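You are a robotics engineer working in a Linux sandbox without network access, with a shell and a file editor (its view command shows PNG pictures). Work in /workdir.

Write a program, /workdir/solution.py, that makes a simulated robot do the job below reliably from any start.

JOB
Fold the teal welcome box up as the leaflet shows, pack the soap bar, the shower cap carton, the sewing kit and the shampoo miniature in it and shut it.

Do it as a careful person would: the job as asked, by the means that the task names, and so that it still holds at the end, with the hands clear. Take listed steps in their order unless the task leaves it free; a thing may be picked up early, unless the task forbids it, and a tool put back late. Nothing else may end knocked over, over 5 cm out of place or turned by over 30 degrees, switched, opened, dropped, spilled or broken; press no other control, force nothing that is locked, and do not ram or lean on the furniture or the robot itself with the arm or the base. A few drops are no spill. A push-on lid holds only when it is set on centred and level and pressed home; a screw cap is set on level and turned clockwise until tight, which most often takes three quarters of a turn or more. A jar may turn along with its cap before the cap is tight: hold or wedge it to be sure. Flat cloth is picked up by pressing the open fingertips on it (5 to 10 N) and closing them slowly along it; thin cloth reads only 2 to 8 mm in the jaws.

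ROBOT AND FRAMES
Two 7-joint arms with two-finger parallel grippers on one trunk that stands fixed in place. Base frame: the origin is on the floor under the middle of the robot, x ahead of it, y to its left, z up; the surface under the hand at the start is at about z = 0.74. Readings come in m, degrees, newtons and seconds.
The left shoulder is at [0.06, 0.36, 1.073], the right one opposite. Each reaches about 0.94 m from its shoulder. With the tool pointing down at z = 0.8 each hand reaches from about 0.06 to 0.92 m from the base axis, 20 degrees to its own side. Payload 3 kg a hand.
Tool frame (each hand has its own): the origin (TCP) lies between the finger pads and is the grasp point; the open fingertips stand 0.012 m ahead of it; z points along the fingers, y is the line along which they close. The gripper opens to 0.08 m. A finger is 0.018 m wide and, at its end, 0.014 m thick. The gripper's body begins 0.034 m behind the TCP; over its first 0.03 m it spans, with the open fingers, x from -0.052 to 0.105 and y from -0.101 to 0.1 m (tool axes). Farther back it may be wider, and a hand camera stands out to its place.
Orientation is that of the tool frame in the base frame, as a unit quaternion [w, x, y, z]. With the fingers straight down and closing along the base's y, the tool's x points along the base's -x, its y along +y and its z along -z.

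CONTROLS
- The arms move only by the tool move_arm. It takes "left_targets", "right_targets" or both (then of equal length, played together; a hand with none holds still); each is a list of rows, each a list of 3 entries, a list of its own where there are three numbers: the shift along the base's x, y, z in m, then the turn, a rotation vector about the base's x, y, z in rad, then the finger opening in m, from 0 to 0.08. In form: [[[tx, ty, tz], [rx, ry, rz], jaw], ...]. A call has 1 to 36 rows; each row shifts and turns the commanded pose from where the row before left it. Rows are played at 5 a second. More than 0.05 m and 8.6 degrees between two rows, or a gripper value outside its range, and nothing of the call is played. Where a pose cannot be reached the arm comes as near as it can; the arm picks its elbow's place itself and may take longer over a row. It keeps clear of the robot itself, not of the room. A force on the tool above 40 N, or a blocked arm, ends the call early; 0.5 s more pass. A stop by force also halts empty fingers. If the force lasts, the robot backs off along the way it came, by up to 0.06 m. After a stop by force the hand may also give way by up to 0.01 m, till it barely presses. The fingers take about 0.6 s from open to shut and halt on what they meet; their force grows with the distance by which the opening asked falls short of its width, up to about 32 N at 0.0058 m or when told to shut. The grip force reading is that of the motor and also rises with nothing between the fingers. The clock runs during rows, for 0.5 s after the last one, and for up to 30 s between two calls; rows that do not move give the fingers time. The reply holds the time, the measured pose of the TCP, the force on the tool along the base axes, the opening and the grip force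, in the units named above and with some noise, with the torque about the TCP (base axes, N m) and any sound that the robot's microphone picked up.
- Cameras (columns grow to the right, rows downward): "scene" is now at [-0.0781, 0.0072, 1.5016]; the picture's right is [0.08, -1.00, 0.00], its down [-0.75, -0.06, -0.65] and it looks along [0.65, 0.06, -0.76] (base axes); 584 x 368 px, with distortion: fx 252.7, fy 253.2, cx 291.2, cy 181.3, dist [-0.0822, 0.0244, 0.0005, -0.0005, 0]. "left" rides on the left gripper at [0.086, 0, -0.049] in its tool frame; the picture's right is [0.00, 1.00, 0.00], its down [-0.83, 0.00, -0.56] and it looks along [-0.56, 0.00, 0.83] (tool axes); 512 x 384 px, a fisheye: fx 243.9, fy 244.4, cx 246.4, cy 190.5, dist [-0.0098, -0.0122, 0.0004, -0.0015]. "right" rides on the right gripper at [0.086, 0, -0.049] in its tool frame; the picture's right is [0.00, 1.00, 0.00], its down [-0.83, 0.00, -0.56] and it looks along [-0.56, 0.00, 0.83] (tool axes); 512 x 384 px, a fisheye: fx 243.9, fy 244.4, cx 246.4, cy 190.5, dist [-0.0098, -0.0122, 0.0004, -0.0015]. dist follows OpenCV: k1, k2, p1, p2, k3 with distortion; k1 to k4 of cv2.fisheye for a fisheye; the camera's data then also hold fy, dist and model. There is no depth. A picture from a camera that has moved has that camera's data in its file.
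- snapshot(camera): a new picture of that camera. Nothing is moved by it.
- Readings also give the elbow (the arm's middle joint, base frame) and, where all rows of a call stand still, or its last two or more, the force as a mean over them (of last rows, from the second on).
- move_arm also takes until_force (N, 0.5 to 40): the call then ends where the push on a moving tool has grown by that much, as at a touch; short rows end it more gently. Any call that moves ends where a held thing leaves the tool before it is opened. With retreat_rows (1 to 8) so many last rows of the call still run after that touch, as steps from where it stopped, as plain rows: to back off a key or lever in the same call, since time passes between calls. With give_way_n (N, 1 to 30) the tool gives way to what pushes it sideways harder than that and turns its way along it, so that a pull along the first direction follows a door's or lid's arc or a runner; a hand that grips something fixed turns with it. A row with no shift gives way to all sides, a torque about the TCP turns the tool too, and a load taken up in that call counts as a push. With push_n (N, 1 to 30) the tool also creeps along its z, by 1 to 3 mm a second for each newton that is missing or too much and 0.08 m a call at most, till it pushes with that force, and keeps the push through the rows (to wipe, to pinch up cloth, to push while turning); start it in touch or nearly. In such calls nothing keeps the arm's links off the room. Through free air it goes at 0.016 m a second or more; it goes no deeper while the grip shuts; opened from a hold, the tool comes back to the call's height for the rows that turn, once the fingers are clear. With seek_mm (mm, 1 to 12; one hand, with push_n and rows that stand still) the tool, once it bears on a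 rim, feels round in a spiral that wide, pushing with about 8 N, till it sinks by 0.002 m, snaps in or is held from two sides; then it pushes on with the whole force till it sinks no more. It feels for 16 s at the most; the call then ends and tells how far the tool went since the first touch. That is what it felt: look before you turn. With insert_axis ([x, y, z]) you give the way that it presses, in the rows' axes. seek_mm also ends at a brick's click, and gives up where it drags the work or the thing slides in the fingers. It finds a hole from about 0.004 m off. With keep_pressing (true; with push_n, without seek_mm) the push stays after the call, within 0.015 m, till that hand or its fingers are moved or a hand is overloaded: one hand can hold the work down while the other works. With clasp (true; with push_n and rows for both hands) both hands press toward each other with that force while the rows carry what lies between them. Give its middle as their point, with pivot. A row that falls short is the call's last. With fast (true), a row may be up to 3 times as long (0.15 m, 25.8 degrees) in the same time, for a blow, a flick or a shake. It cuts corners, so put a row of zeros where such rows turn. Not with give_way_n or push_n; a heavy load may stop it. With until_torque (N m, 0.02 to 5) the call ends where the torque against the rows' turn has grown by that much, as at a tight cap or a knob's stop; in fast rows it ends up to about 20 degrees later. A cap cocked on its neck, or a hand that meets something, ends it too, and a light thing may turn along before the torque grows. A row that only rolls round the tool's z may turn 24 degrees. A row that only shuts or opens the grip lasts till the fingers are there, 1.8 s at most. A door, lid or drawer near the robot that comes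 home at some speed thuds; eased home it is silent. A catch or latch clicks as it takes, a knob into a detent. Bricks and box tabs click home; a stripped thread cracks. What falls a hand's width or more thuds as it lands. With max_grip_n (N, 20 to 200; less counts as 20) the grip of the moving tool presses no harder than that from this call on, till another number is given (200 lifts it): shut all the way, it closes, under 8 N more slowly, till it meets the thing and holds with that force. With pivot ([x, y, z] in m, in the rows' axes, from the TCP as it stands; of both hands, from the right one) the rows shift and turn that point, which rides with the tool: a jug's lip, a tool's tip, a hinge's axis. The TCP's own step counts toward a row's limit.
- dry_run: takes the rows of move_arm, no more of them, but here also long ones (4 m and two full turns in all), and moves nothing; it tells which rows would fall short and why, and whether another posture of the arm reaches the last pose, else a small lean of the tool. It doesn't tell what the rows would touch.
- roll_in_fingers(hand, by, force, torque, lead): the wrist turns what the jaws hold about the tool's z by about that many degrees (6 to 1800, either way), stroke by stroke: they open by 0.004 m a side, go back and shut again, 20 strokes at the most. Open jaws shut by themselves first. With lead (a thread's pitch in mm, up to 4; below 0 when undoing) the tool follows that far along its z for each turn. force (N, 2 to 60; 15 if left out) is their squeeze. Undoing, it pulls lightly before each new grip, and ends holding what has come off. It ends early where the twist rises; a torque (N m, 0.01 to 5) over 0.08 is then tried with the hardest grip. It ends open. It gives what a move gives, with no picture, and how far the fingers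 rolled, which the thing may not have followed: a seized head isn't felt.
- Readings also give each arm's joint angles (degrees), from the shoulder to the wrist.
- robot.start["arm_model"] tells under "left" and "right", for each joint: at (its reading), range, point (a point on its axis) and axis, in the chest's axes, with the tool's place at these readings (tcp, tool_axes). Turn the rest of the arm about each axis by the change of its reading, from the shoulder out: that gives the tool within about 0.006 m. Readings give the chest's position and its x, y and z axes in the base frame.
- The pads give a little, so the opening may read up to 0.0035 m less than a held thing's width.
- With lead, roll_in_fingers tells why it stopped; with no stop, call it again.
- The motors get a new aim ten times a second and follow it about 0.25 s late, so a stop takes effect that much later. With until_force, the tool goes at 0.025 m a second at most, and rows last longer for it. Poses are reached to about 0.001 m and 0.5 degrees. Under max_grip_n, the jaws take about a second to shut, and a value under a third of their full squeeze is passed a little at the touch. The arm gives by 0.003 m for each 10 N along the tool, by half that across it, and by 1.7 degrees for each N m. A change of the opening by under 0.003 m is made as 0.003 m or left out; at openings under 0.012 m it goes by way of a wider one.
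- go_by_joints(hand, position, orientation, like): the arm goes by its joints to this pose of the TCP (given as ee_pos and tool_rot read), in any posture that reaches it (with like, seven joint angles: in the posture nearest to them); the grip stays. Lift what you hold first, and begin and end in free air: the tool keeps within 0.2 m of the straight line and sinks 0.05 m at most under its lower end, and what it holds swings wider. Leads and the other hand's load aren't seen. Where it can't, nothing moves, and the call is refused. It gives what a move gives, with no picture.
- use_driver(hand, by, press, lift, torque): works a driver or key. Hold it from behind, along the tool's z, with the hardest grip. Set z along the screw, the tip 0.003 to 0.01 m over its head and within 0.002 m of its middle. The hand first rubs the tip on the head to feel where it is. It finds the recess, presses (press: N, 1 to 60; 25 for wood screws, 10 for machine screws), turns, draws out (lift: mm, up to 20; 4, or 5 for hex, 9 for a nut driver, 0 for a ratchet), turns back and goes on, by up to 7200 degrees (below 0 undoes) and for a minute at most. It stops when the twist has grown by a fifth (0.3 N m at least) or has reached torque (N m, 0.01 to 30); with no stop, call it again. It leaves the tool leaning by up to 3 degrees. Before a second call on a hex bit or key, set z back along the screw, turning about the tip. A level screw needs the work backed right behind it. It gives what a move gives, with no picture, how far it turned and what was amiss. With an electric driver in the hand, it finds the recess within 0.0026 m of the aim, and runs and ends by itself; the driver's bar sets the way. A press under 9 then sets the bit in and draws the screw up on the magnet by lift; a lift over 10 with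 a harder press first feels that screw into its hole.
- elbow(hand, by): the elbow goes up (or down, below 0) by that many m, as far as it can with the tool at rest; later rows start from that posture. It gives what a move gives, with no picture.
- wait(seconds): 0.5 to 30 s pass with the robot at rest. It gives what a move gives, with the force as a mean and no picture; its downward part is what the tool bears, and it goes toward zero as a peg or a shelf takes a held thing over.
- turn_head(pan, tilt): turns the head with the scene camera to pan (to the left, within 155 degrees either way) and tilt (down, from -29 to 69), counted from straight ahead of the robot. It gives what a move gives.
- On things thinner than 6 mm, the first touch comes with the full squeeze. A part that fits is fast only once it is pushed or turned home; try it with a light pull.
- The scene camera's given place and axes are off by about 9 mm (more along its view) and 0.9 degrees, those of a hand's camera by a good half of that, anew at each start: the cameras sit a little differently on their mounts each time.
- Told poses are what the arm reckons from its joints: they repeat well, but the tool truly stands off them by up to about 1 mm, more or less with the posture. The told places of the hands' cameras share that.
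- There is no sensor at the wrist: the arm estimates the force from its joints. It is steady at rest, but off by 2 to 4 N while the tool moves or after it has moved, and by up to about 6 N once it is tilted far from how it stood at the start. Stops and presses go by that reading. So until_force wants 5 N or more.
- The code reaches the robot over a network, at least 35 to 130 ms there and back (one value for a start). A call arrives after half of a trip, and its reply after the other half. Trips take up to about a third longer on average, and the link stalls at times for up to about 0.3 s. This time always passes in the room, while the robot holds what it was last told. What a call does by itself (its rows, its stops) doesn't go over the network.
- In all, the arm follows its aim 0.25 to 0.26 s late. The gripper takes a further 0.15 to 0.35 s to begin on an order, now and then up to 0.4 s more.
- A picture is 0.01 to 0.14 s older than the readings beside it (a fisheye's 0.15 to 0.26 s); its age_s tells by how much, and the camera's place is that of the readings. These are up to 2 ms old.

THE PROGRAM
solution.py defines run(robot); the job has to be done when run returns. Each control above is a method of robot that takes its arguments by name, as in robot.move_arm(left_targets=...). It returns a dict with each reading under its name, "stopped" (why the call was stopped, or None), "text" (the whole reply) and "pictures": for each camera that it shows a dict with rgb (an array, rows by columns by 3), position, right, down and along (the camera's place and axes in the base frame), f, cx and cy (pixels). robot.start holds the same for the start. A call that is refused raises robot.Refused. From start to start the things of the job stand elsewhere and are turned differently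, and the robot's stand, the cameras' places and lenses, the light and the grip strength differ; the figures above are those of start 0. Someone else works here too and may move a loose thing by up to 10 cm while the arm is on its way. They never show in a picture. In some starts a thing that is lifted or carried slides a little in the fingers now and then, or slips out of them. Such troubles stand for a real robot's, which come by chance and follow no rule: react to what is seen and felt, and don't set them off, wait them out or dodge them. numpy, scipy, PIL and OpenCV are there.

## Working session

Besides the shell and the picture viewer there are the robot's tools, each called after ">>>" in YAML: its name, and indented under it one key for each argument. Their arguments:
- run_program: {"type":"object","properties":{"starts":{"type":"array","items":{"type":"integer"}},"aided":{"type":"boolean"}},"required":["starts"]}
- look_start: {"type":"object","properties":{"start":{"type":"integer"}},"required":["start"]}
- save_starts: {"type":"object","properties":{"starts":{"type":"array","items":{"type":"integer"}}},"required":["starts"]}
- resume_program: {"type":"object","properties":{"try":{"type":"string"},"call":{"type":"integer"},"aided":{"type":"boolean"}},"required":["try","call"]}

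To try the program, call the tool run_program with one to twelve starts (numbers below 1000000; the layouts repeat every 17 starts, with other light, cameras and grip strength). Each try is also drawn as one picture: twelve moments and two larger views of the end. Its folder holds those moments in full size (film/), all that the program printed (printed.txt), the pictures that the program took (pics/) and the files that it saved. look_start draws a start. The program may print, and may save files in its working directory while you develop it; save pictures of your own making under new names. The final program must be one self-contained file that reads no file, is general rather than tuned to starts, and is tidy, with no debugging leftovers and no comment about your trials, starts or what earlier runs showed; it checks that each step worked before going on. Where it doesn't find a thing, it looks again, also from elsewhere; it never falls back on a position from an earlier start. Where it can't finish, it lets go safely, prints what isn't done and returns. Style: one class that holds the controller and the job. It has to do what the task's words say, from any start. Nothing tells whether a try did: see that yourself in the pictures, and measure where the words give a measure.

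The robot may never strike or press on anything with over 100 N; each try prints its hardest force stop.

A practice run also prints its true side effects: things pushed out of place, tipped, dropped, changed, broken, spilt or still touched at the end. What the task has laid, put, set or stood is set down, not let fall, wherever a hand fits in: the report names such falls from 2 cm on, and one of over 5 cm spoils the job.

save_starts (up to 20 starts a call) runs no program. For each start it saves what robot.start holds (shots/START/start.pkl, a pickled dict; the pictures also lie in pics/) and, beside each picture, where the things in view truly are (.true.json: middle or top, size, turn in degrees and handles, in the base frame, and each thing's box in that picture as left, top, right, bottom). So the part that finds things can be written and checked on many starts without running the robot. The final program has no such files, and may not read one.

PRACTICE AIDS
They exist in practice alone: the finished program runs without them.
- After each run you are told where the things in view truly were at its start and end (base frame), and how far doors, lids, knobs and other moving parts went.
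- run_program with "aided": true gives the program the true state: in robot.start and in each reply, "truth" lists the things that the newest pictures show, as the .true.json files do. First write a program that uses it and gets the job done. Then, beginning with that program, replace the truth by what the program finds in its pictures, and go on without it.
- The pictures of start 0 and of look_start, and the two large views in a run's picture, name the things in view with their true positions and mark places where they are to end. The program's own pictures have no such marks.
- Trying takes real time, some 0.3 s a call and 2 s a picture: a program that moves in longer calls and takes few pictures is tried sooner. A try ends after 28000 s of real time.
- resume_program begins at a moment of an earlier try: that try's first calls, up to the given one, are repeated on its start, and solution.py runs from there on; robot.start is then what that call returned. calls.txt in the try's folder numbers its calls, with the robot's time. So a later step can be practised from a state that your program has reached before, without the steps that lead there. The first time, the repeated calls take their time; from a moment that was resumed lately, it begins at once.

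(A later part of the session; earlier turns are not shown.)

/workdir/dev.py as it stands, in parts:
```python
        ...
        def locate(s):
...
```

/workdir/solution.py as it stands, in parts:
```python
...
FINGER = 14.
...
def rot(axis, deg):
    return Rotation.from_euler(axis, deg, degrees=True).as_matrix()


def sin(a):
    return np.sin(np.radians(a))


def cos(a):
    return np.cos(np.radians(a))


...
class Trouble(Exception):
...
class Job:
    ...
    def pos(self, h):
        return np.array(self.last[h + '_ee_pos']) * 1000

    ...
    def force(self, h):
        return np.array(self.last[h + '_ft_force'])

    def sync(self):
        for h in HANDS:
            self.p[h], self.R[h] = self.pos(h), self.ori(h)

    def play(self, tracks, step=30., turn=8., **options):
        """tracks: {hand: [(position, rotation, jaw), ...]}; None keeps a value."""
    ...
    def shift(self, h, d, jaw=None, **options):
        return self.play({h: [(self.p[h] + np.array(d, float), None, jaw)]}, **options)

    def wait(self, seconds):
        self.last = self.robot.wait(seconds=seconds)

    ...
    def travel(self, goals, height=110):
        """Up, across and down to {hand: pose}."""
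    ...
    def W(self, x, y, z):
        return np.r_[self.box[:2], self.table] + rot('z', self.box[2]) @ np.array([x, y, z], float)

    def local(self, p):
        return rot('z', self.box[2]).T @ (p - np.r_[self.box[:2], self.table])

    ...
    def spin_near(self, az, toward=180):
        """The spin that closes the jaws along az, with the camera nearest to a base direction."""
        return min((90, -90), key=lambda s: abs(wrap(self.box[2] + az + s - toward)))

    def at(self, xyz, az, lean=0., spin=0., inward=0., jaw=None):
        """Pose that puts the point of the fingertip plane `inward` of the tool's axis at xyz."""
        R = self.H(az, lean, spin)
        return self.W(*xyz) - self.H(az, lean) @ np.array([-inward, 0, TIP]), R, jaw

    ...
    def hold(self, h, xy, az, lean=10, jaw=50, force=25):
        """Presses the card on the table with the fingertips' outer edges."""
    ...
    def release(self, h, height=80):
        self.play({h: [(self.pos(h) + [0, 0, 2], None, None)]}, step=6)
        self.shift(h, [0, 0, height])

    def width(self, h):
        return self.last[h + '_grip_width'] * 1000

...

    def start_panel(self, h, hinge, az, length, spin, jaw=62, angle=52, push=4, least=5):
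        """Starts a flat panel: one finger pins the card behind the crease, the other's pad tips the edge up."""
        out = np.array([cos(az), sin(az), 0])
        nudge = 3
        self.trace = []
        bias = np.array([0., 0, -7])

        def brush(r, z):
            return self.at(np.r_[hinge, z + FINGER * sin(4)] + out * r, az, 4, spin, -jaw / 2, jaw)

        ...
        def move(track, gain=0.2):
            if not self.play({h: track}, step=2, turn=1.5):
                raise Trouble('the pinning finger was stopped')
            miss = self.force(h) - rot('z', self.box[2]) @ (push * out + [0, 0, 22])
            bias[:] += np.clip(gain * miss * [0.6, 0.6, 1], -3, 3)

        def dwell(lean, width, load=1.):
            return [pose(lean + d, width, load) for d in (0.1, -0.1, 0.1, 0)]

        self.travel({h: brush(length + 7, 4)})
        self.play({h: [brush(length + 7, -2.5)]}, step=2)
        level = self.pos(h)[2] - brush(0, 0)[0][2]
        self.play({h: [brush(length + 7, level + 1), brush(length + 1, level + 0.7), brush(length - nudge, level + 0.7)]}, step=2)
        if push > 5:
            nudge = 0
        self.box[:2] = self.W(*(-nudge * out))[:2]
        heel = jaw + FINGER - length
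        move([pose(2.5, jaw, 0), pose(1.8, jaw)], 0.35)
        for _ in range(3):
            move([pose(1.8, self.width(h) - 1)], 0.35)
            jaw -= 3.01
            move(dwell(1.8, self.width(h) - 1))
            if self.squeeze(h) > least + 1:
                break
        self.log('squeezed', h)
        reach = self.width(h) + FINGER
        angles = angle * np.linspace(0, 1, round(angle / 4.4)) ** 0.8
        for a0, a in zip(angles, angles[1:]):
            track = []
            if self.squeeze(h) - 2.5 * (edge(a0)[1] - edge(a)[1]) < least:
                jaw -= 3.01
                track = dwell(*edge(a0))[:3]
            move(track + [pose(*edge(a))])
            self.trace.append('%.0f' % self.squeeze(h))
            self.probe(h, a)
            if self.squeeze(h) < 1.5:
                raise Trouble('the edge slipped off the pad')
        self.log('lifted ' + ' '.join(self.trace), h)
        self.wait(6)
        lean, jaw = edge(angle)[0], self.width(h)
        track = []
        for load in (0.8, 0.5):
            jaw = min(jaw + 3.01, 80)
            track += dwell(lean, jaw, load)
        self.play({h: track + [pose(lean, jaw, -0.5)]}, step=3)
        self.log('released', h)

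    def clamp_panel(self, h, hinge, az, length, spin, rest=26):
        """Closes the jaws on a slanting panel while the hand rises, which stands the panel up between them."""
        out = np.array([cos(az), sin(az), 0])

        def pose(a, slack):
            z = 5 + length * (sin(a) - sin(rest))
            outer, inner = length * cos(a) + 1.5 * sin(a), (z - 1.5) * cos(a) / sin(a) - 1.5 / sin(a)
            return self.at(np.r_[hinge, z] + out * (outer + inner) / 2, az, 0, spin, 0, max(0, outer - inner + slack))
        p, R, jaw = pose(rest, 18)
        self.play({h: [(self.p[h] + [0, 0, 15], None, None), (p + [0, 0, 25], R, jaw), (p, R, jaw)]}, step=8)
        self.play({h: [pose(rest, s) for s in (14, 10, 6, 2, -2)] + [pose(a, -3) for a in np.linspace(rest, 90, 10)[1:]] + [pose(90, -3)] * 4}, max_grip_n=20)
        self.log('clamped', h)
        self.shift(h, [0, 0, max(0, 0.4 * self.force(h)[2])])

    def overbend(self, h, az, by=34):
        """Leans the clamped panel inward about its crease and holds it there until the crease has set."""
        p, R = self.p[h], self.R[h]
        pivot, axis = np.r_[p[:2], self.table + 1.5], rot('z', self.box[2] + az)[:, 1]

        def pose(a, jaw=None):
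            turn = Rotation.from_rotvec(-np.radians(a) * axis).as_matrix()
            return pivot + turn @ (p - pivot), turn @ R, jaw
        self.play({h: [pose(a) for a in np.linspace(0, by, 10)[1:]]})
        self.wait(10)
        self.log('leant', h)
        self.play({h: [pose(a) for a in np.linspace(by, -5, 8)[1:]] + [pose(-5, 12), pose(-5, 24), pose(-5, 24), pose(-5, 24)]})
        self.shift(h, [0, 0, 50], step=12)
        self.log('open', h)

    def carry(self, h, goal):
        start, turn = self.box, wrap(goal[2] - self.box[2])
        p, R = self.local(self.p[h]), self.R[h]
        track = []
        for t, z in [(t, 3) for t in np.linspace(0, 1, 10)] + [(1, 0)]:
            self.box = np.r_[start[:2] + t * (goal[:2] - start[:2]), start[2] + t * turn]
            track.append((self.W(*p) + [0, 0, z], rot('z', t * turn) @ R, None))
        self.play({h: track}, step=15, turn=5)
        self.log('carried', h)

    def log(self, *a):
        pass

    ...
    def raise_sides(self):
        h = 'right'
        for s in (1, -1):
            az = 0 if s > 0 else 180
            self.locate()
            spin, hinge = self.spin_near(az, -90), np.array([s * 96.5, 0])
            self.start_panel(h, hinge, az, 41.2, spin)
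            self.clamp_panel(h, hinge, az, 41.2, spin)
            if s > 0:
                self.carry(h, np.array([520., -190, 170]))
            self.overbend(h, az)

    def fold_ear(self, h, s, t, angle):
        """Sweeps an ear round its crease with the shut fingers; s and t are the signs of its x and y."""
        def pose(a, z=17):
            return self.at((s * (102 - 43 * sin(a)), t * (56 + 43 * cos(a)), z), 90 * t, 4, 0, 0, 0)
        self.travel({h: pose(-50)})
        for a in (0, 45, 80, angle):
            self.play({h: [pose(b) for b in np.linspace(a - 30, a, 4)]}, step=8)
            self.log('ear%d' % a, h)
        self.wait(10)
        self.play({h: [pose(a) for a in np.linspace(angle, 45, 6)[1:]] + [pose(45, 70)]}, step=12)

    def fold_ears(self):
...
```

```bash
cd /workdir && cat log.txt
```

```text
#70 locate | 515,-190,742,169,0 LS=72 RS=72 ?
#71 locate | 515,-190,742,169,0  ?
#74 pin R [77.7 -1.1 16.8] F[1.3 2.  8.6] w78.7 g0 | 515,-190,741,169,0  ?
#76 110 R [63.4 -1.7 18.6] F[ 3.3 -0.7  7.9] w52.4 g0 | 520,-191,741,169,0 RS=105 ?
    torque [-0.26, -0.3, 0.06]
#78 130 R [58.5 -1.8 16.2] F[ 2.3 -1.3 10.1] w42.8 g0 | 521,-191,741,169,0 RS=120 ?
    torque [-0.22, -0.12, 0.14]
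#80 140 R [56.4 -1.7 14.4] F[ 0.  -1.1  7.6] w37.8 g0 | 522,-191,741,169,0 RS=131 ?
    torque [-0.24, 0.04, 0.07]
#82 150 R [55.6 -1.5 12.6] F[ 1.7 -0.7 11. ] w33.2 g1 | 525,-192,741,169,0 RS=136 rfe=-4 rbe=-4 ?
    torque [-0.15, 0.13, 0.08]
#84 150 R [55.6 -1.5 12.6] F[ 1.7 -0.8 11.1] w33.2 g2 | 525,-192,741,169,0  ?
    torque [-0.14, 0.11, 0.1]
#86 held R [55.6 -1.5 12.5] F[ 1.7 -0.7 10.9] w33.2 g2 | 525,-192,741,169,0  ?
#88 free R [78.  -0.9 78.3] F[-1.2 -2.5 -0.5] w80.0 g0 | 527,-193,741,169,0 RS=80 rfe=-1 rbe=-1 ?
#89 locate | 527,-193,741,169,0  ?
#92 pin R [-77.4  -0.7  17.2] F[-2.1  3.1  7.7] w79.4 g0 | 527,-193,741,169,0  ?
#94 110 R [-65.   -1.4  18.6] F[-3.1  0.5  8.6] w53.0 g0 | 521,-192,741,170,0 LS=101 ?
    torque [-0.02, 0.24, 0.12]
#96 130 R [-59.5  -1.7  16.6] F[-2.6  0.1  8.5] w42.8 g0 | 519,-191,741,170,0 LS=115 ?
    torque [0.03, 0.19, 0.11]
#98 140 R [-57.8  -1.8  15.1] F[-1.7 -0.4  8.8] w37.8 g0 | 519,-191,741,170,0 LS=126 ?
    torque [0.02, -0.04, 0.11]
#100 150 R [-56.4  -1.9  12.8] F[-3.   1.1  8. ] w33.5 g3 | 518,-191,741,170,0 LS=135 lfe=-2 lbe=-2 ?
    torque [0.13, 0.07, 0.09]
#102 165 R [-57.5  -2.3  11.8] F[-4.4  0.4 16.2] w29.5 g3 | 517,-191,741,170,0 LS=140 lfe=-7 lbe=-7 ?
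    torque [-0.18, -0.16, 0.03]
#104 held R [-57.1  -2.3  11.3] F[-3.7  0.2 14.8] w29.5 g2 | 517,-191,741,170,0 LS=143 lfe=-14 lbe=-15 ?
#106 free R [-77.9  -1.   78.3] F[-0.3 -0.2 -1.3] w79.7 g0 | 512,-191,742,170,0 LS=85 lfe=-0 lbe=-0 ?
end #106 203.9
```

```bash
cd /workdir && python3 - <<'EOF'
s=open('solution.py').read()
a=s.index("    def overbend(")
b=s.index("    def carry(")
s=s[:a]+'''    def overbend(self, h, hinge, az, length, spin, angle, force=0):
        """With one finger on the card inside the crease, the other folds the panel far over until the crease has set."""
        out = np.array([cos(az), sin(az), 0])
        heel, grip = 58, length - 11

        def pose(a, z=-7., clear=0.):
            r, rise = heel + grip * cos(a) + 1.5 * sin(a), grip * sin(a) - 1.5 * cos(a) - 1.5
            w = min(np.hypot(r, rise) - FINGER + clear, 80)
            return self.at(np.r_[hinge, 3 + z] - out * heel, az, -np.degrees(np.arctan2(rise, r + clear)), spin, w / 2 + FINGER, w)
        self.play({h: [(self.p[h] + [0, 0, dz], None, 80) for dz in (0.5, 1, 1.5, 2)] + [pose(45, 4, 30), pose(45, -7, 30)]}, step=4)
        self.log('pinned', h)
        self.play({h: [pose(a, clear=max(0, (85 - a) / 4)) for a in np.arange(50, 141, 7.5)]}, step=6)
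        self.log('over', h)
        w = self.width(h)
        corner = np.r_[hinge, 1.5] + out * (grip * cos(angle) + 1.5 * sin(angle)) + [0, 0, grip * sin(angle) - 1.5 * cos(angle)]
        self.play({h: [self.at(corner, az, -4, spin, -w / 2)]}, step=2, turn=3)
        for _ in range(4):
            miss = force - self.force(h)[2]
            if miss > 3:
                self.shift(h, [0, 0, -min(0.4 * miss, 5)], step=2)
        self.wait(10)
        self.log('pressed', h)
        self.play({h: [pose(a, 3) for a in (130, 120, 110, 100)] + [pose(100, 6, 12), pose(100, 10, 24), pose(100, 14, 24), pose(100, 60, 24)]}, step=10)
        self.log('free', h)

'''+s[b:]
s=s.replace("            self.overbend(h, az)\n","            self.overbend(h, hinge, az, 41.2, spin, 142, 20)\n")
s=s.replace("            self.start_panel(h, hinge, az, 41.2, spin)\n","            self.lift_panel(h, hinge, az, 41.2, spin)\n")
s=s.replace("    def clamp_panel(","""    def lift_panel(self, h, *panel, **how):
        for _ in range(5):
            try:
                return self.start_panel(h, *panel, **how)
            except Trouble as trouble:
                print(trouble, self.trace)
                self.sync()
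                self.shift(h, [0, 0, 60])
                self.locate()
        raise Trouble('a panel could not be lifted')

    def clamp_panel(""")
s=s.replace("s * (102 - 43 * sin(a))","s * (98 - 43 * sin(a))")
s=s.replace("""        for a in (0, 45, 80, angle):
            self.play({h: [pose(b) for b in np.linspace(a - 30, a, 4)]}, step=8)
            self.log('ear%d' % a, h)
        self.wait(10)
        self.play({h: [pose(a) for a in np.linspace(angle, 45, 6)[1:]] + [pose(45, 70)]}, step=12)""","""        self.play({h: [pose(a) for a in np.linspace(-40, angle, 16)]}, step=8)
        self.wait(10)
        self.log('ear', h)
        self.play({h: [pose(a) for a in np.linspace(angle, 40, 6)[1:]] + [pose(40, 70)]}, step=12)""")
open('solution.py','w').write(s)
EOF
cat > exp.py <<'EOF'
j.raise_sides()
j.fold_ears()
j.locate(); j.watch=('FW','WT','IW')
h='left'; az=-90; spin=j.spin_near(az)
j.travel({h:j.at((0,-160,100),az,2,spin,0,66),'right':j.at((0,150,100),90,30)})
j.hold('right',(0,140),90,lean=30,jaw=70,force=26)
j.locate()
j.lift_panel(h,np.array([0,-100.2]),az,45.8,spin,jaw=60,angle=52,push=8)
j.shift(h,[0,0,60]); j.log('kinked',h)
j.release('right',20)
j.hold('right',(0,88),90,lean=30,jaw=70,force=26)
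j.locate()
EOF
```

```text
(no output)
```

>>> run_program:
  starts: [9]
  aided: true

```text
start 9: the program ran to its end; ended at 367 s after 206 calls; force stops 2, the hardest at 40 N; side effects: welcome box back is still touched; picture: runs/045_start9/film.png
truly, at the start (base frame, m): teal welcome box middle [0.556, -0.142, 0.741], turned -161.0 degrees; soap bar middle [0.689, 0.364, 0.752], turned -16.0 degrees; teal welcome box inside top [0.556, -0.143, 0.743], turned -161.0 degrees; shower cap carton middle [0.778, 0.333, 0.752], turned -25.0 degrees; sewing kit middle [0.662, 0.285, 0.752], turned -23.0 degrees; shampoo miniature middle [0.748, 0.254, 0.752], turned -14.0 degrees; teal welcome box back wall middle [0.582, -0.217, 0.741], turned to -0.0 degrees (shut 90.0, open 0.0); teal welcome box left side middle [0.666, -0.103, 0.741], turned to 0.0 degrees (shut 90.0, open 0.0); teal welcome box front wall middle [0.53, -0.066, 0.741], turned to -0.0 degrees (shut 90.0, open 0.0); teal welcome box left back ear middle [0.692, -0.178, 0.741], turned to 0.0 degrees (shut 90.0, open 0.0); teal welcome box lid middle [0.606, -0.287, 0.741], turned to -0.0 degrees (shut 90.0, open 0.0); teal welcome box right side middle [0.445, -0.18, 0.741], turned to 0.0 degrees (shut 90.0, open 0.0); teal welcome box right back ear middle [0.471, -0.255, 0.741], turned to 0.0 degrees (shut 90.0, open 0.0); teal welcome box wall top middle [0.522, -0.044, 0.741], turned to 0.0 degrees (shut 90.0, open 0.0); teal welcome box left lid wing middle [0.708, -0.255, 0.741], turned to 0.0 degrees (shut 90.0, open 0.0); teal welcome box left front ear middle [0.64, -0.026, 0.741], turned to -0.0 degrees (shut 90.0, open 0.0)
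truly, at the end (base frame, m): teal welcome box middle [0.509, -0.192, 0.741], turned 169.0 degrees; soap bar middle [0.689, 0.364, 0.752], turned -16.0 degrees; teal welcome box inside top [0.509, -0.193, 0.743], turned 169.0 degrees; shower cap carton middle [0.778, 0.333, 0.752], turned -25.0 degrees; sewing kit middle [0.662, 0.285, 0.752], turned -23.0 degrees; shampoo miniature middle [0.748, 0.254, 0.752], turned -14.0 degrees; teal welcome box back wall middle [0.494, -0.27, 0.741], turned to -0.0 degrees (shut 90.0, open 0.0); teal welcome box lid middle [0.481, -0.343, 0.741], turned to 0.0 degrees (shut 90.0, open 0.0); teal welcome box inner wall middle [0.532, -0.069, 0.752], turned to -0.8 degrees (shut 90.0, open 0.0); teal welcome box wall top middle [0.528, -0.09, 0.743], turned to 23.2 degrees (shut 90.0, open 0.0); teal welcome box front wall middle [0.524, -0.113, 0.742], turned to 0.0 degrees (shut 90.0, open 0.0); teal welcome box right back ear middle [0.386, -0.249, 0.756], turned to -1.3 degrees (shut 90.0, open 0.0); teal welcome box left back ear middle [0.606, -0.29, 0.753], turned to -1.4 degrees (shut 90.0, open 0.0); teal welcome box right front ear middle [0.43, -0.111, 0.773], turned to 68.7 degrees (shut 90.0, open 0.0); teal welcome box right lid wing middle [0.375, -0.326, 0.742], turned to 0.1 degrees (shut 90.0, open 0.0); teal welcome box left lid wing middle [0.585, -0.365, 0.742], turned to 0.2 degrees (shut 90.0, open 0.0)
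truly, parts that move: teal welcome box back wall turns from 90 (shut) to 0 (open) degrees: -0 at the start, -0.1 to 0.1 on the way, -0 at the end; teal welcome box left side turns from 90 (shut) to 0 (open) degrees: 0 at the start, 0 to 88.2 on the way, 36.2 at the end; teal welcome box front wall turns from 90 (shut) to 0 (open) degrees: -0 at the start, -0 to 0.2 on the way, 0 at the end; teal welcome box left back ear turns from 90 (shut) to 0 (open) degrees: 0 at the start, -2 to 0.2 on the way, -1.4 at the end; teal welcome box lid turns from 90 (shut) to 0 (open) degrees: -0 at the start, -0.1 to 0.1 on the way, 0 at the end; teal welcome box right side turns from 90 (shut) to 0 (open) degrees: 0 at the start, 0 to 125.1 on the way, 47.9 at the end; teal welcome box right back ear turns from 90 (shut) to 0 (open) degrees: 0 at the start, -8.7 to 0 on the way, -1.3 at the end; teal welcome box wall top turns from 90 (shut) to 0 (open) degrees: 0 at the start, 0 to 46.1 on the way, 23.2 at the end
```

```bash
cd /workdir && cat log.txt
```

```text
#1 locate | 556,-142,741,-161,0  ?
#8 squeezed R [107.4   0.1   1.8] F[ 6.5  0.3 20.5] w61.4 g8 | 558,-141,741,-161,0  ?
the edge slipped off the pad ['7', '6', '7', '5', '12', '9', '6', '12', '10', '0']
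#20 locate | 556,-142,742,-161,0 RS=15 ?
   ! #21 stopped in row 11 (right hand): the force on the tool passed its limit at 40 N (the readings are from after the stop); the commanded pose is now the measured one
a hand was stopped on its way []
#23 locate | 557,-142,742,-161,0  ?
#30 squeezed R [106.6  -0.6   1.7] F[ 4.3 -1.2 22.5] w62.0 g8 | 558,-141,741,-161,0  ?
#42 lifted 6 4 12 10 7 5 7 9 6 7 15 R [99.5 -0.8 19.8] F[ 9.5  2.2 29.4] w49.0 g15 | 562,-140,741,-161,0 RS=48 ?
#45 released R [97.9 -1.7 25.7] F[ 0.7  2.1 -0.1] w53.9 g0 | 565,-139,742,-161,0 RS=33 ?
#48 clamped R [97.  -1.3 28.7] F[ 1.1  0.5 -0.5] w2.5 g18 | 559,-140,742,-161,0 RS=89 ?
#51 carried R [97.9 -1.5 28.5] F[-0.1  0.2  1.4] w2.5 g19 | 519,-189,742,170,0  ?
#53 pinned R [91.9 -1.5 10. ] F[ 6.8  2.3 11.9] w78.7 g0 | 529,-192,741,169,0 RS=50 ?
#55 over R [64.8 -1.8 14.5] F[ 7.5  0.3 18. ] w25.4 g0 | 529,-191,741,169,0 RS=125 ?
#62 pressed R [60.8 -2.   4. ] F[ 1.1  1.8 12.4] w26.4 g0 | 562,-201,741,167,0 RS=64 ?
#64 free R [85.5 -1.  79.1] F[-0.5  0.2 -0.4] w71.3 g0 | 562,-201,742,167,0  ?
#65 locate | 562,-201,742,167,0  ?
#72 squeezed R [-107.3   -1.     2. ] F[-1.4  2.1 21.8] w61.1 g6 | 560,-201,741,167,0  ?
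#84 lifted 5 15 14 12 11 9 6 10 9 6 9 R [-99.2  -0.7  20.4] F[-4.1 -1.2 22.5] w52.7 g9 | 559,-200,741,167,0 LS=50 ?
#87 released R [-100.3   -2.    29.3] F[-0.9 -0.5  1.2] w59.2 g0 | 557,-200,742,167,0 LS=26 ?
#90 clamped R [-96.   -0.9  29. ] F[-1.   0.5  0.9] w2.5 g19 | 557,-200,742,167,0 LS=88 ?
#93 pinned R [-92.3  -0.3  10. ] F[-1.5  4.6 13.9] w79.4 g0 | 546,-199,741,169,0 LS=47 ?
#95 over R [-66.1  -0.8  16.9] F[-8.5  0.4 19.7] w29.1 g8 | 512,-191,742,168,0 LS=53 ?
#102 pressed R [-60.8  -0.7   8.8] F[-0.6  4.  18. ] w28.2 g4 | 503,-186,742,167,0 LS=32 ?
#104 free R [-84.8  -0.5  78.8] F[-1.6 -0.1 -0.9] w71.0 g0 | 503,-187,742,167,0 LS=37 ?
#105 locate | 503,-187,742,167,0  ?
#112 locate | 503,-187,742,167,0  ?
#116 ear L [ 55.2 -49.8  17.3] F[-1.   0.2  0.2] w0.0 g24 | 503,-187,742,167,0 RS=71 rfe=118 ?
#121 ear L [-55.9 -50.1  17.1] F[-1.6 -1.   0.4] w0.0 g24 | 503,-187,742,167,0 lfe=-2 ?
#123 held R [-0.2 78.1  5.8] F[ 0.9 -1.3 27.3] w70.7 g0 | 503,-187,742,167,0  ?
#126 locate | 504,-186,742,167,0 RS=64 ?
#134 locate | 504,-187,742,167,0 rfe=69 ?
#138 ear R [60.9 33.4 16. ] F[-0.9 -0.  -0.2] w0.0 g23 | 510,-185,742,169,0 RS=48 rbe=-1 ?
#143 ear R [-60.6  33.2  16.4] F[-0.6 -0.5 -0.2] w0.0 g24 | 510,-185,741,169,0 lbe=-2 ?
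#145 held L [ -2.9 -82.5   5.7] F[-2.4 -1.4 22.8] w49.9 g0 | 510,-185,741,169,0  ?
#148 locate | 510,-185,742,169,0  ?
#153 locate | 510,-185,742,169,0  ?
#160 squeezed L [  -0.2 -116.1    1.7] F[ 2.1 -6.1 19.2] w60.5 g9 | 510,-185,742,169,0  ?
the edge slipped off the pad ['8', '8', '6', '13', '12', '10', '8', '5', '0']
#171 locate | 510,-185,742,169,0 WT=6 IW=-1 ?
   ! #172 stopped in row 11 (left hand): the force on the tool passed its limit at 40 N (the readings are from after the stop); the commanded pose is now the measured one
a hand was stopped on its way []
#174 locate | 510,-185,742,169,0  ?
#183 squeezed L [  -0.8 -114.1    1.4] F[ 3.5 -8.9 24.7] w57.3 g12 | 510,-188,742,169,0 WT=7 IW=-0 ?
#195 lifted 10 10 8 7 5 9 6 10 8 6 9 L [  -0.8 -102.3   21.9] F[-1.3 -6.8 23.4] w47.7 g9 | 510,-190,742,169,0 WT=46 IW=14 ?
#198 released L [  -1.7 -107.2   29.6] F[-0.6  0.6  1. ] w53.0 g0 | 509,-192,742,169,0 WT=23 IW=-1 ?
#200 kinked L [  -1.3 -108.1   89.3] F[-0.6  0.2  0.2] w53.0 g0 | 509,-192,742,169,0  ?
#206 locate | 509,-192,741,169,0  ?
end #206 367.0
```

```bash
cd /workdir && python3 - <<'EOF'
s=open('solution.py').read()
a=s.index("    def overbend(")
b=s.index("    def carry(")
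s=s[:a]+'''    def lean_panel(self, h, az, by=32):
        """Leans the clamped panel inward about its crease, brings it back to where it wants to stand and lets go."""
        p, R = self.p[h], self.R[h]
        pivot, axis = np.r_[p[:2], self.table + 1.5], rot('z', self.box[2] + az)[:, 1]

        def pose(a, jaw=None):
            turn = Rotation.from_rotvec(-np.radians(a) * axis).as_matrix()
            return pivot + turn @ (p - pivot), turn @ R, jaw
        self.play({h: [pose(a) for a in np.linspace(0, by, 8)[1:]]})
        self.wait(6)
        self.play({h: [pose(a) for a in np.linspace(by, -18, 10)[1:]] + [pose(-18 + k, 30) for k in range(5)]})
        self.shift(h, [0, 0, 30], step=12)
        self.log('leant', h)

    def overbend(self, h, hinge, az, length, spin, angle):
        """With one finger on the card inside the crease, the other folds the panel far over until the crease has set."""
        out = np.array([cos(az), sin(az), 0])
        heel = 64

        def pose(a, z=-7., clear=0.):
            grip = (length - 11) * np.interp(a, [65, 100], [0.75, 1])
            r, rise = heel + grip * cos(a) + 1.5 * sin(a) + clear, grip * sin(a) - 1.5 * cos(a) - 1.5
            w = min(np.hypot(r, rise) - FINGER, 80)
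            return self.at(np.r_[hinge, 3 + z] - out * heel, az, -np.degrees(np.arctan2(rise, r)), spin, w / 2 + FINGER, w)
        self.travel({h: pose(65, 8, 20)}, 70)
        self.play({h: [pose(65, -7, 20)]}, step=3)
        self.log('pinned', h)
        self.play({h: [pose(65, clear=c) for c in (14, 10)] + [pose(a, clear=max(0, (100 - a) / 4)) for a in np.arange(70, 131, 6)]}, step=6)
        self.log('over', h)
        self.play({h: [pose(a) for a in np.linspace(130, angle, 6)[1:]]}, step=2)
        self.wait(10)
        self.log('pressed', h)
        self.play({h: [pose(a) for a in np.linspace(angle, 85, 10)[1:]] + [pose(85, -6, 6), pose(85, -5, 12), pose(85, -4, 12), pose(85, 0, 12), pose(85, 60, 12)]}, step=10)
        self.log('free', h)

'''+s[b:]
s=s.replace("            self.overbend(h, hinge, az, 41.2, spin, 142, 20)\n","            self.lean_panel(h, az)\n            self.overbend(h, hinge, az, 41.2, spin, 165)\n")
a=s.index("    def lift_panel(")
b=s.index("    def clamp_panel(")
s=s[:a]+'''    def lift_panel(self, h, *panel, **how):
        """A first lift leaves a slight kink, so that the pad gets a deeper hold for the second."""
        stages, slips = [(36, 5), (50, 7)], 0
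        while stages:
            try:
                self.start_panel(h, *panel, *stages[0], **how)
                stages.pop(0)
            except Trouble as trouble:
                print(trouble, self.trace)
                slips += 1
                if slips > 4:
                    raise
                self.shift(h, [0, 0, 60])
                self.locate()

'''+s[b:]
s=s.replace("spin, jaw=62, angle=52, push=4, least=5):","spin, angle, least, jaw=62, push=4):")
s=s.replace("self.travel({h: brush(length + 7, 4)})","self.travel({h: brush(length + 7, 4)}, 50)")
s=s.replace("""        for _ in range(3):
            move([pose(1.8, self.width(h) - 1)], 0.35)""","""        for _ in range(5):
            move([pose(1.8, self.width(h) - 1)], 0.35)""")
s=s.replace("""        self.log('lifted ' + ' '.join(self.trace), h)
""","""        self.log('lifted ' + ' '.join(self.trace), h)
        self.box[:2] = self.W(*((found - length) * out))[:2]
""")
s=s.replace("""        reach = self.width(h) + FINGER
""","""        reach = self.width(h) + FINGER
        found = (self.local(self.pos(h)) - np.r_[hinge, 0]) @ out + self.width(h) / 2 + 1
""")
s=s.replace("        self.log('squeezed', h)\n","").replace("        self.log('released', h)\n","")
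open('solution.py','w').write(s)
e=open('exp.py').read().replace("jaw=60,angle=52,push=8","jaw=60,push=8")
open('exp.py','w').write(e)
EOF
```

```text
(no output)
```

>>> run_program:
  starts: [9]
  aided: true

```text
start 9: the program ran to its end; ended at 116 s after 83 calls; force stops 4, the hardest at 40 N; side effects: welcome box is still touched; welcome box right side is still touched; picture: runs/046_start9/film.png
truly, at the start (base frame, m): teal welcome box middle [0.556, -0.142, 0.741], turned -161.0 degrees; soap bar middle [0.689, 0.364, 0.752], turned -16.0 degrees; teal welcome box inside top [0.556, -0.143, 0.743], turned -161.0 degrees; shower cap carton middle [0.778, 0.333, 0.752], turned -25.0 degrees; sewing kit middle [0.662, 0.285, 0.752], turned -23.0 degrees; shampoo miniature middle [0.748, 0.254, 0.752], turned -14.0 degrees; teal welcome box back wall middle [0.582, -0.217, 0.741], turned to -0.0 degrees (shut 90.0, open 0.0); teal welcome box left side middle [0.666, -0.103, 0.741], turned to 0.0 degrees (shut 90.0, open 0.0); teal welcome box front wall middle [0.53, -0.066, 0.741], turned to -0.0 degrees (shut 90.0, open 0.0); teal welcome box left back ear middle [0.692, -0.178, 0.741], turned to 0.0 degrees (shut 90.0, open 0.0); teal welcome box lid middle [0.606, -0.287, 0.741], turned to -0.0 degrees (shut 90.0, open 0.0); teal welcome box right side middle [0.445, -0.18, 0.741], turned to 0.0 degrees (shut 90.0, open 0.0); teal welcome box right back ear middle [0.471, -0.255, 0.741], turned to 0.0 degrees (shut 90.0, open 0.0); teal welcome box wall top middle [0.522, -0.044, 0.741], turned to 0.0 degrees (shut 90.0, open 0.0); teal welcome box left lid wing middle [0.708, -0.255, 0.741], turned to 0.0 degrees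 (shut 90.0, open 0.0); teal welcome box left front ear middle [0.64, -0.026, 0.741], turned to -0.0 degrees (shut 90.0, open 0.0)
truly, at the end (base frame, m): teal welcome box middle [0.58, -0.135, 0.742], turned -163.0 degrees; soap bar middle [0.689, 0.364, 0.752], turned -16.0 degrees; teal welcome box inside top [0.581, -0.137, 0.743], turned -163.0 degrees; shower cap carton middle [0.778, 0.333, 0.752], turned -25.0 degrees; sewing kit middle [0.662, 0.285, 0.752], turned -23.0 degrees; shampoo miniature middle [0.748, 0.254, 0.752], turned -14.0 degrees; teal welcome box right side middle [0.472, -0.168, 0.753], turned to 34.5 degrees (shut 90.0, open 0.0); teal welcome box right back ear middle [0.495, -0.244, 0.753], turned to -0.2 degrees (shut 90.0, open 0.0); teal welcome box right front ear middle [0.448, -0.091, 0.753], turned to -0.2 degrees (shut 90.0, open 0.0); teal welcome box front wall middle [0.557, -0.059, 0.742], turned to 0.1 degrees (shut 90.0, open 0.0); teal welcome box back wall middle [0.604, -0.211, 0.742], turned to -0.0 degrees (shut 90.0, open 0.0); teal welcome box wall top middle [0.55, -0.036, 0.742], turned to 0.0 degrees (shut 90.0, open 0.0); teal welcome box right lid wing middle [0.524, -0.316, 0.742], turned to 0.0 degrees (shut 90.0, open 0.0); teal welcome box inner wall middle [0.543, -0.013, 0.742], turned to 0.0 degrees (shut 90.0, open 0.0); teal welcome box lid middle [0.626, -0.282, 0.741], turned to -0.0 degrees (shut 90.0, open 0.0); teal welcome box left side middle [0.692, -0.1, 0.742], turned to 0.3 degrees (shut 90.0, open 0.0)
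truly, parts that move: teal welcome box back wall turns from 90 (shut) to 0 (open) degrees: -0 at the start, -0 to -0 on the way, -0 at the end; teal welcome box left side turns from 90 (shut) to 0 (open) degrees: 0 at the start, 0 to 0.3 on the way, 0.3 at the end; teal welcome box front wall turns from 90 (shut) to 0 (open) degrees: -0 at the start, -0 to 0.2 on the way, 0.1 at the end; teal welcome box left back ear turns from 90 (shut) to 0 (open) degrees: 0 at the start, 0 to 0 on the way, 0 at the end; teal welcome box lid turns from 90 (shut) to 0 (open) degrees: -0 at the start, -0 to 0.1 on the way, -0 at the end; teal welcome box right side turns from 90 (shut) to 0 (open) degrees: 0 at the start, 0 to 59.3 on the way, 34.5 at the end; teal welcome box right back ear turns from 90 (shut) to 0 (open) degrees: 0 at the start, -0.2 to 0 on the way, -0.2 at the end; teal welcome box wall top turns from 90 (shut) to 0 (open) degrees: 0 at the start, 0 to 0 on the way, 0 at the end
```

```bash
cd /workdir && cat log.txt
```

```text
#1 locate | 556,-142,741,-161,0  ?
#15 lifted 8 6 14 14 12 9 8 R [103.8  -0.7  13.3] F[ 4.9  0.8 23. ] w58.6 g8 | 558,-141,741,-161,0 RS=30 ?
the edge slipped off the pad ['9', '8', '6', '12', '9', '6', '9', '7', '9', '0']
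#37 locate | 567,-139,742,-161,0 RS=28 ?
   ! #43 stopped in row 2 (right hand): the force on the tool passed its limit at 40 N (the readings are from after the stop); the commanded pose is now the measured one
the pinning finger was stopped []
#45 locate | 569,-138,742,-161,0  ?
   ! #53 stopped in row 3 (right hand): the force on the tool passed its limit at 40 N (the readings are from after the stop); the commanded pose is now the measured one
the pinning finger was stopped []
#55 locate | 572,-137,742,-162,0  ?
   ! #69 stopped in row 2 (right hand): the force on the tool passed its limit at 40 N (the readings are from after the stop); the commanded pose is now the measured one
the pinning finger was stopped []
#71 locate | 582,-134,742,-163,0  ?
   ! #83 stopped in row 2 (right hand): the force on the tool passed its limit at 40 N (the readings are from after the stop); the commanded pose is now the measured one
the pinning finger was stopped []
Trouble('the pinning finger was stopped') [('<module>', 1), ('raise_sides', 308), ('lift_panel', 226), ('start_panel', 195), ('move', 176)] []
end #83 116.2
```

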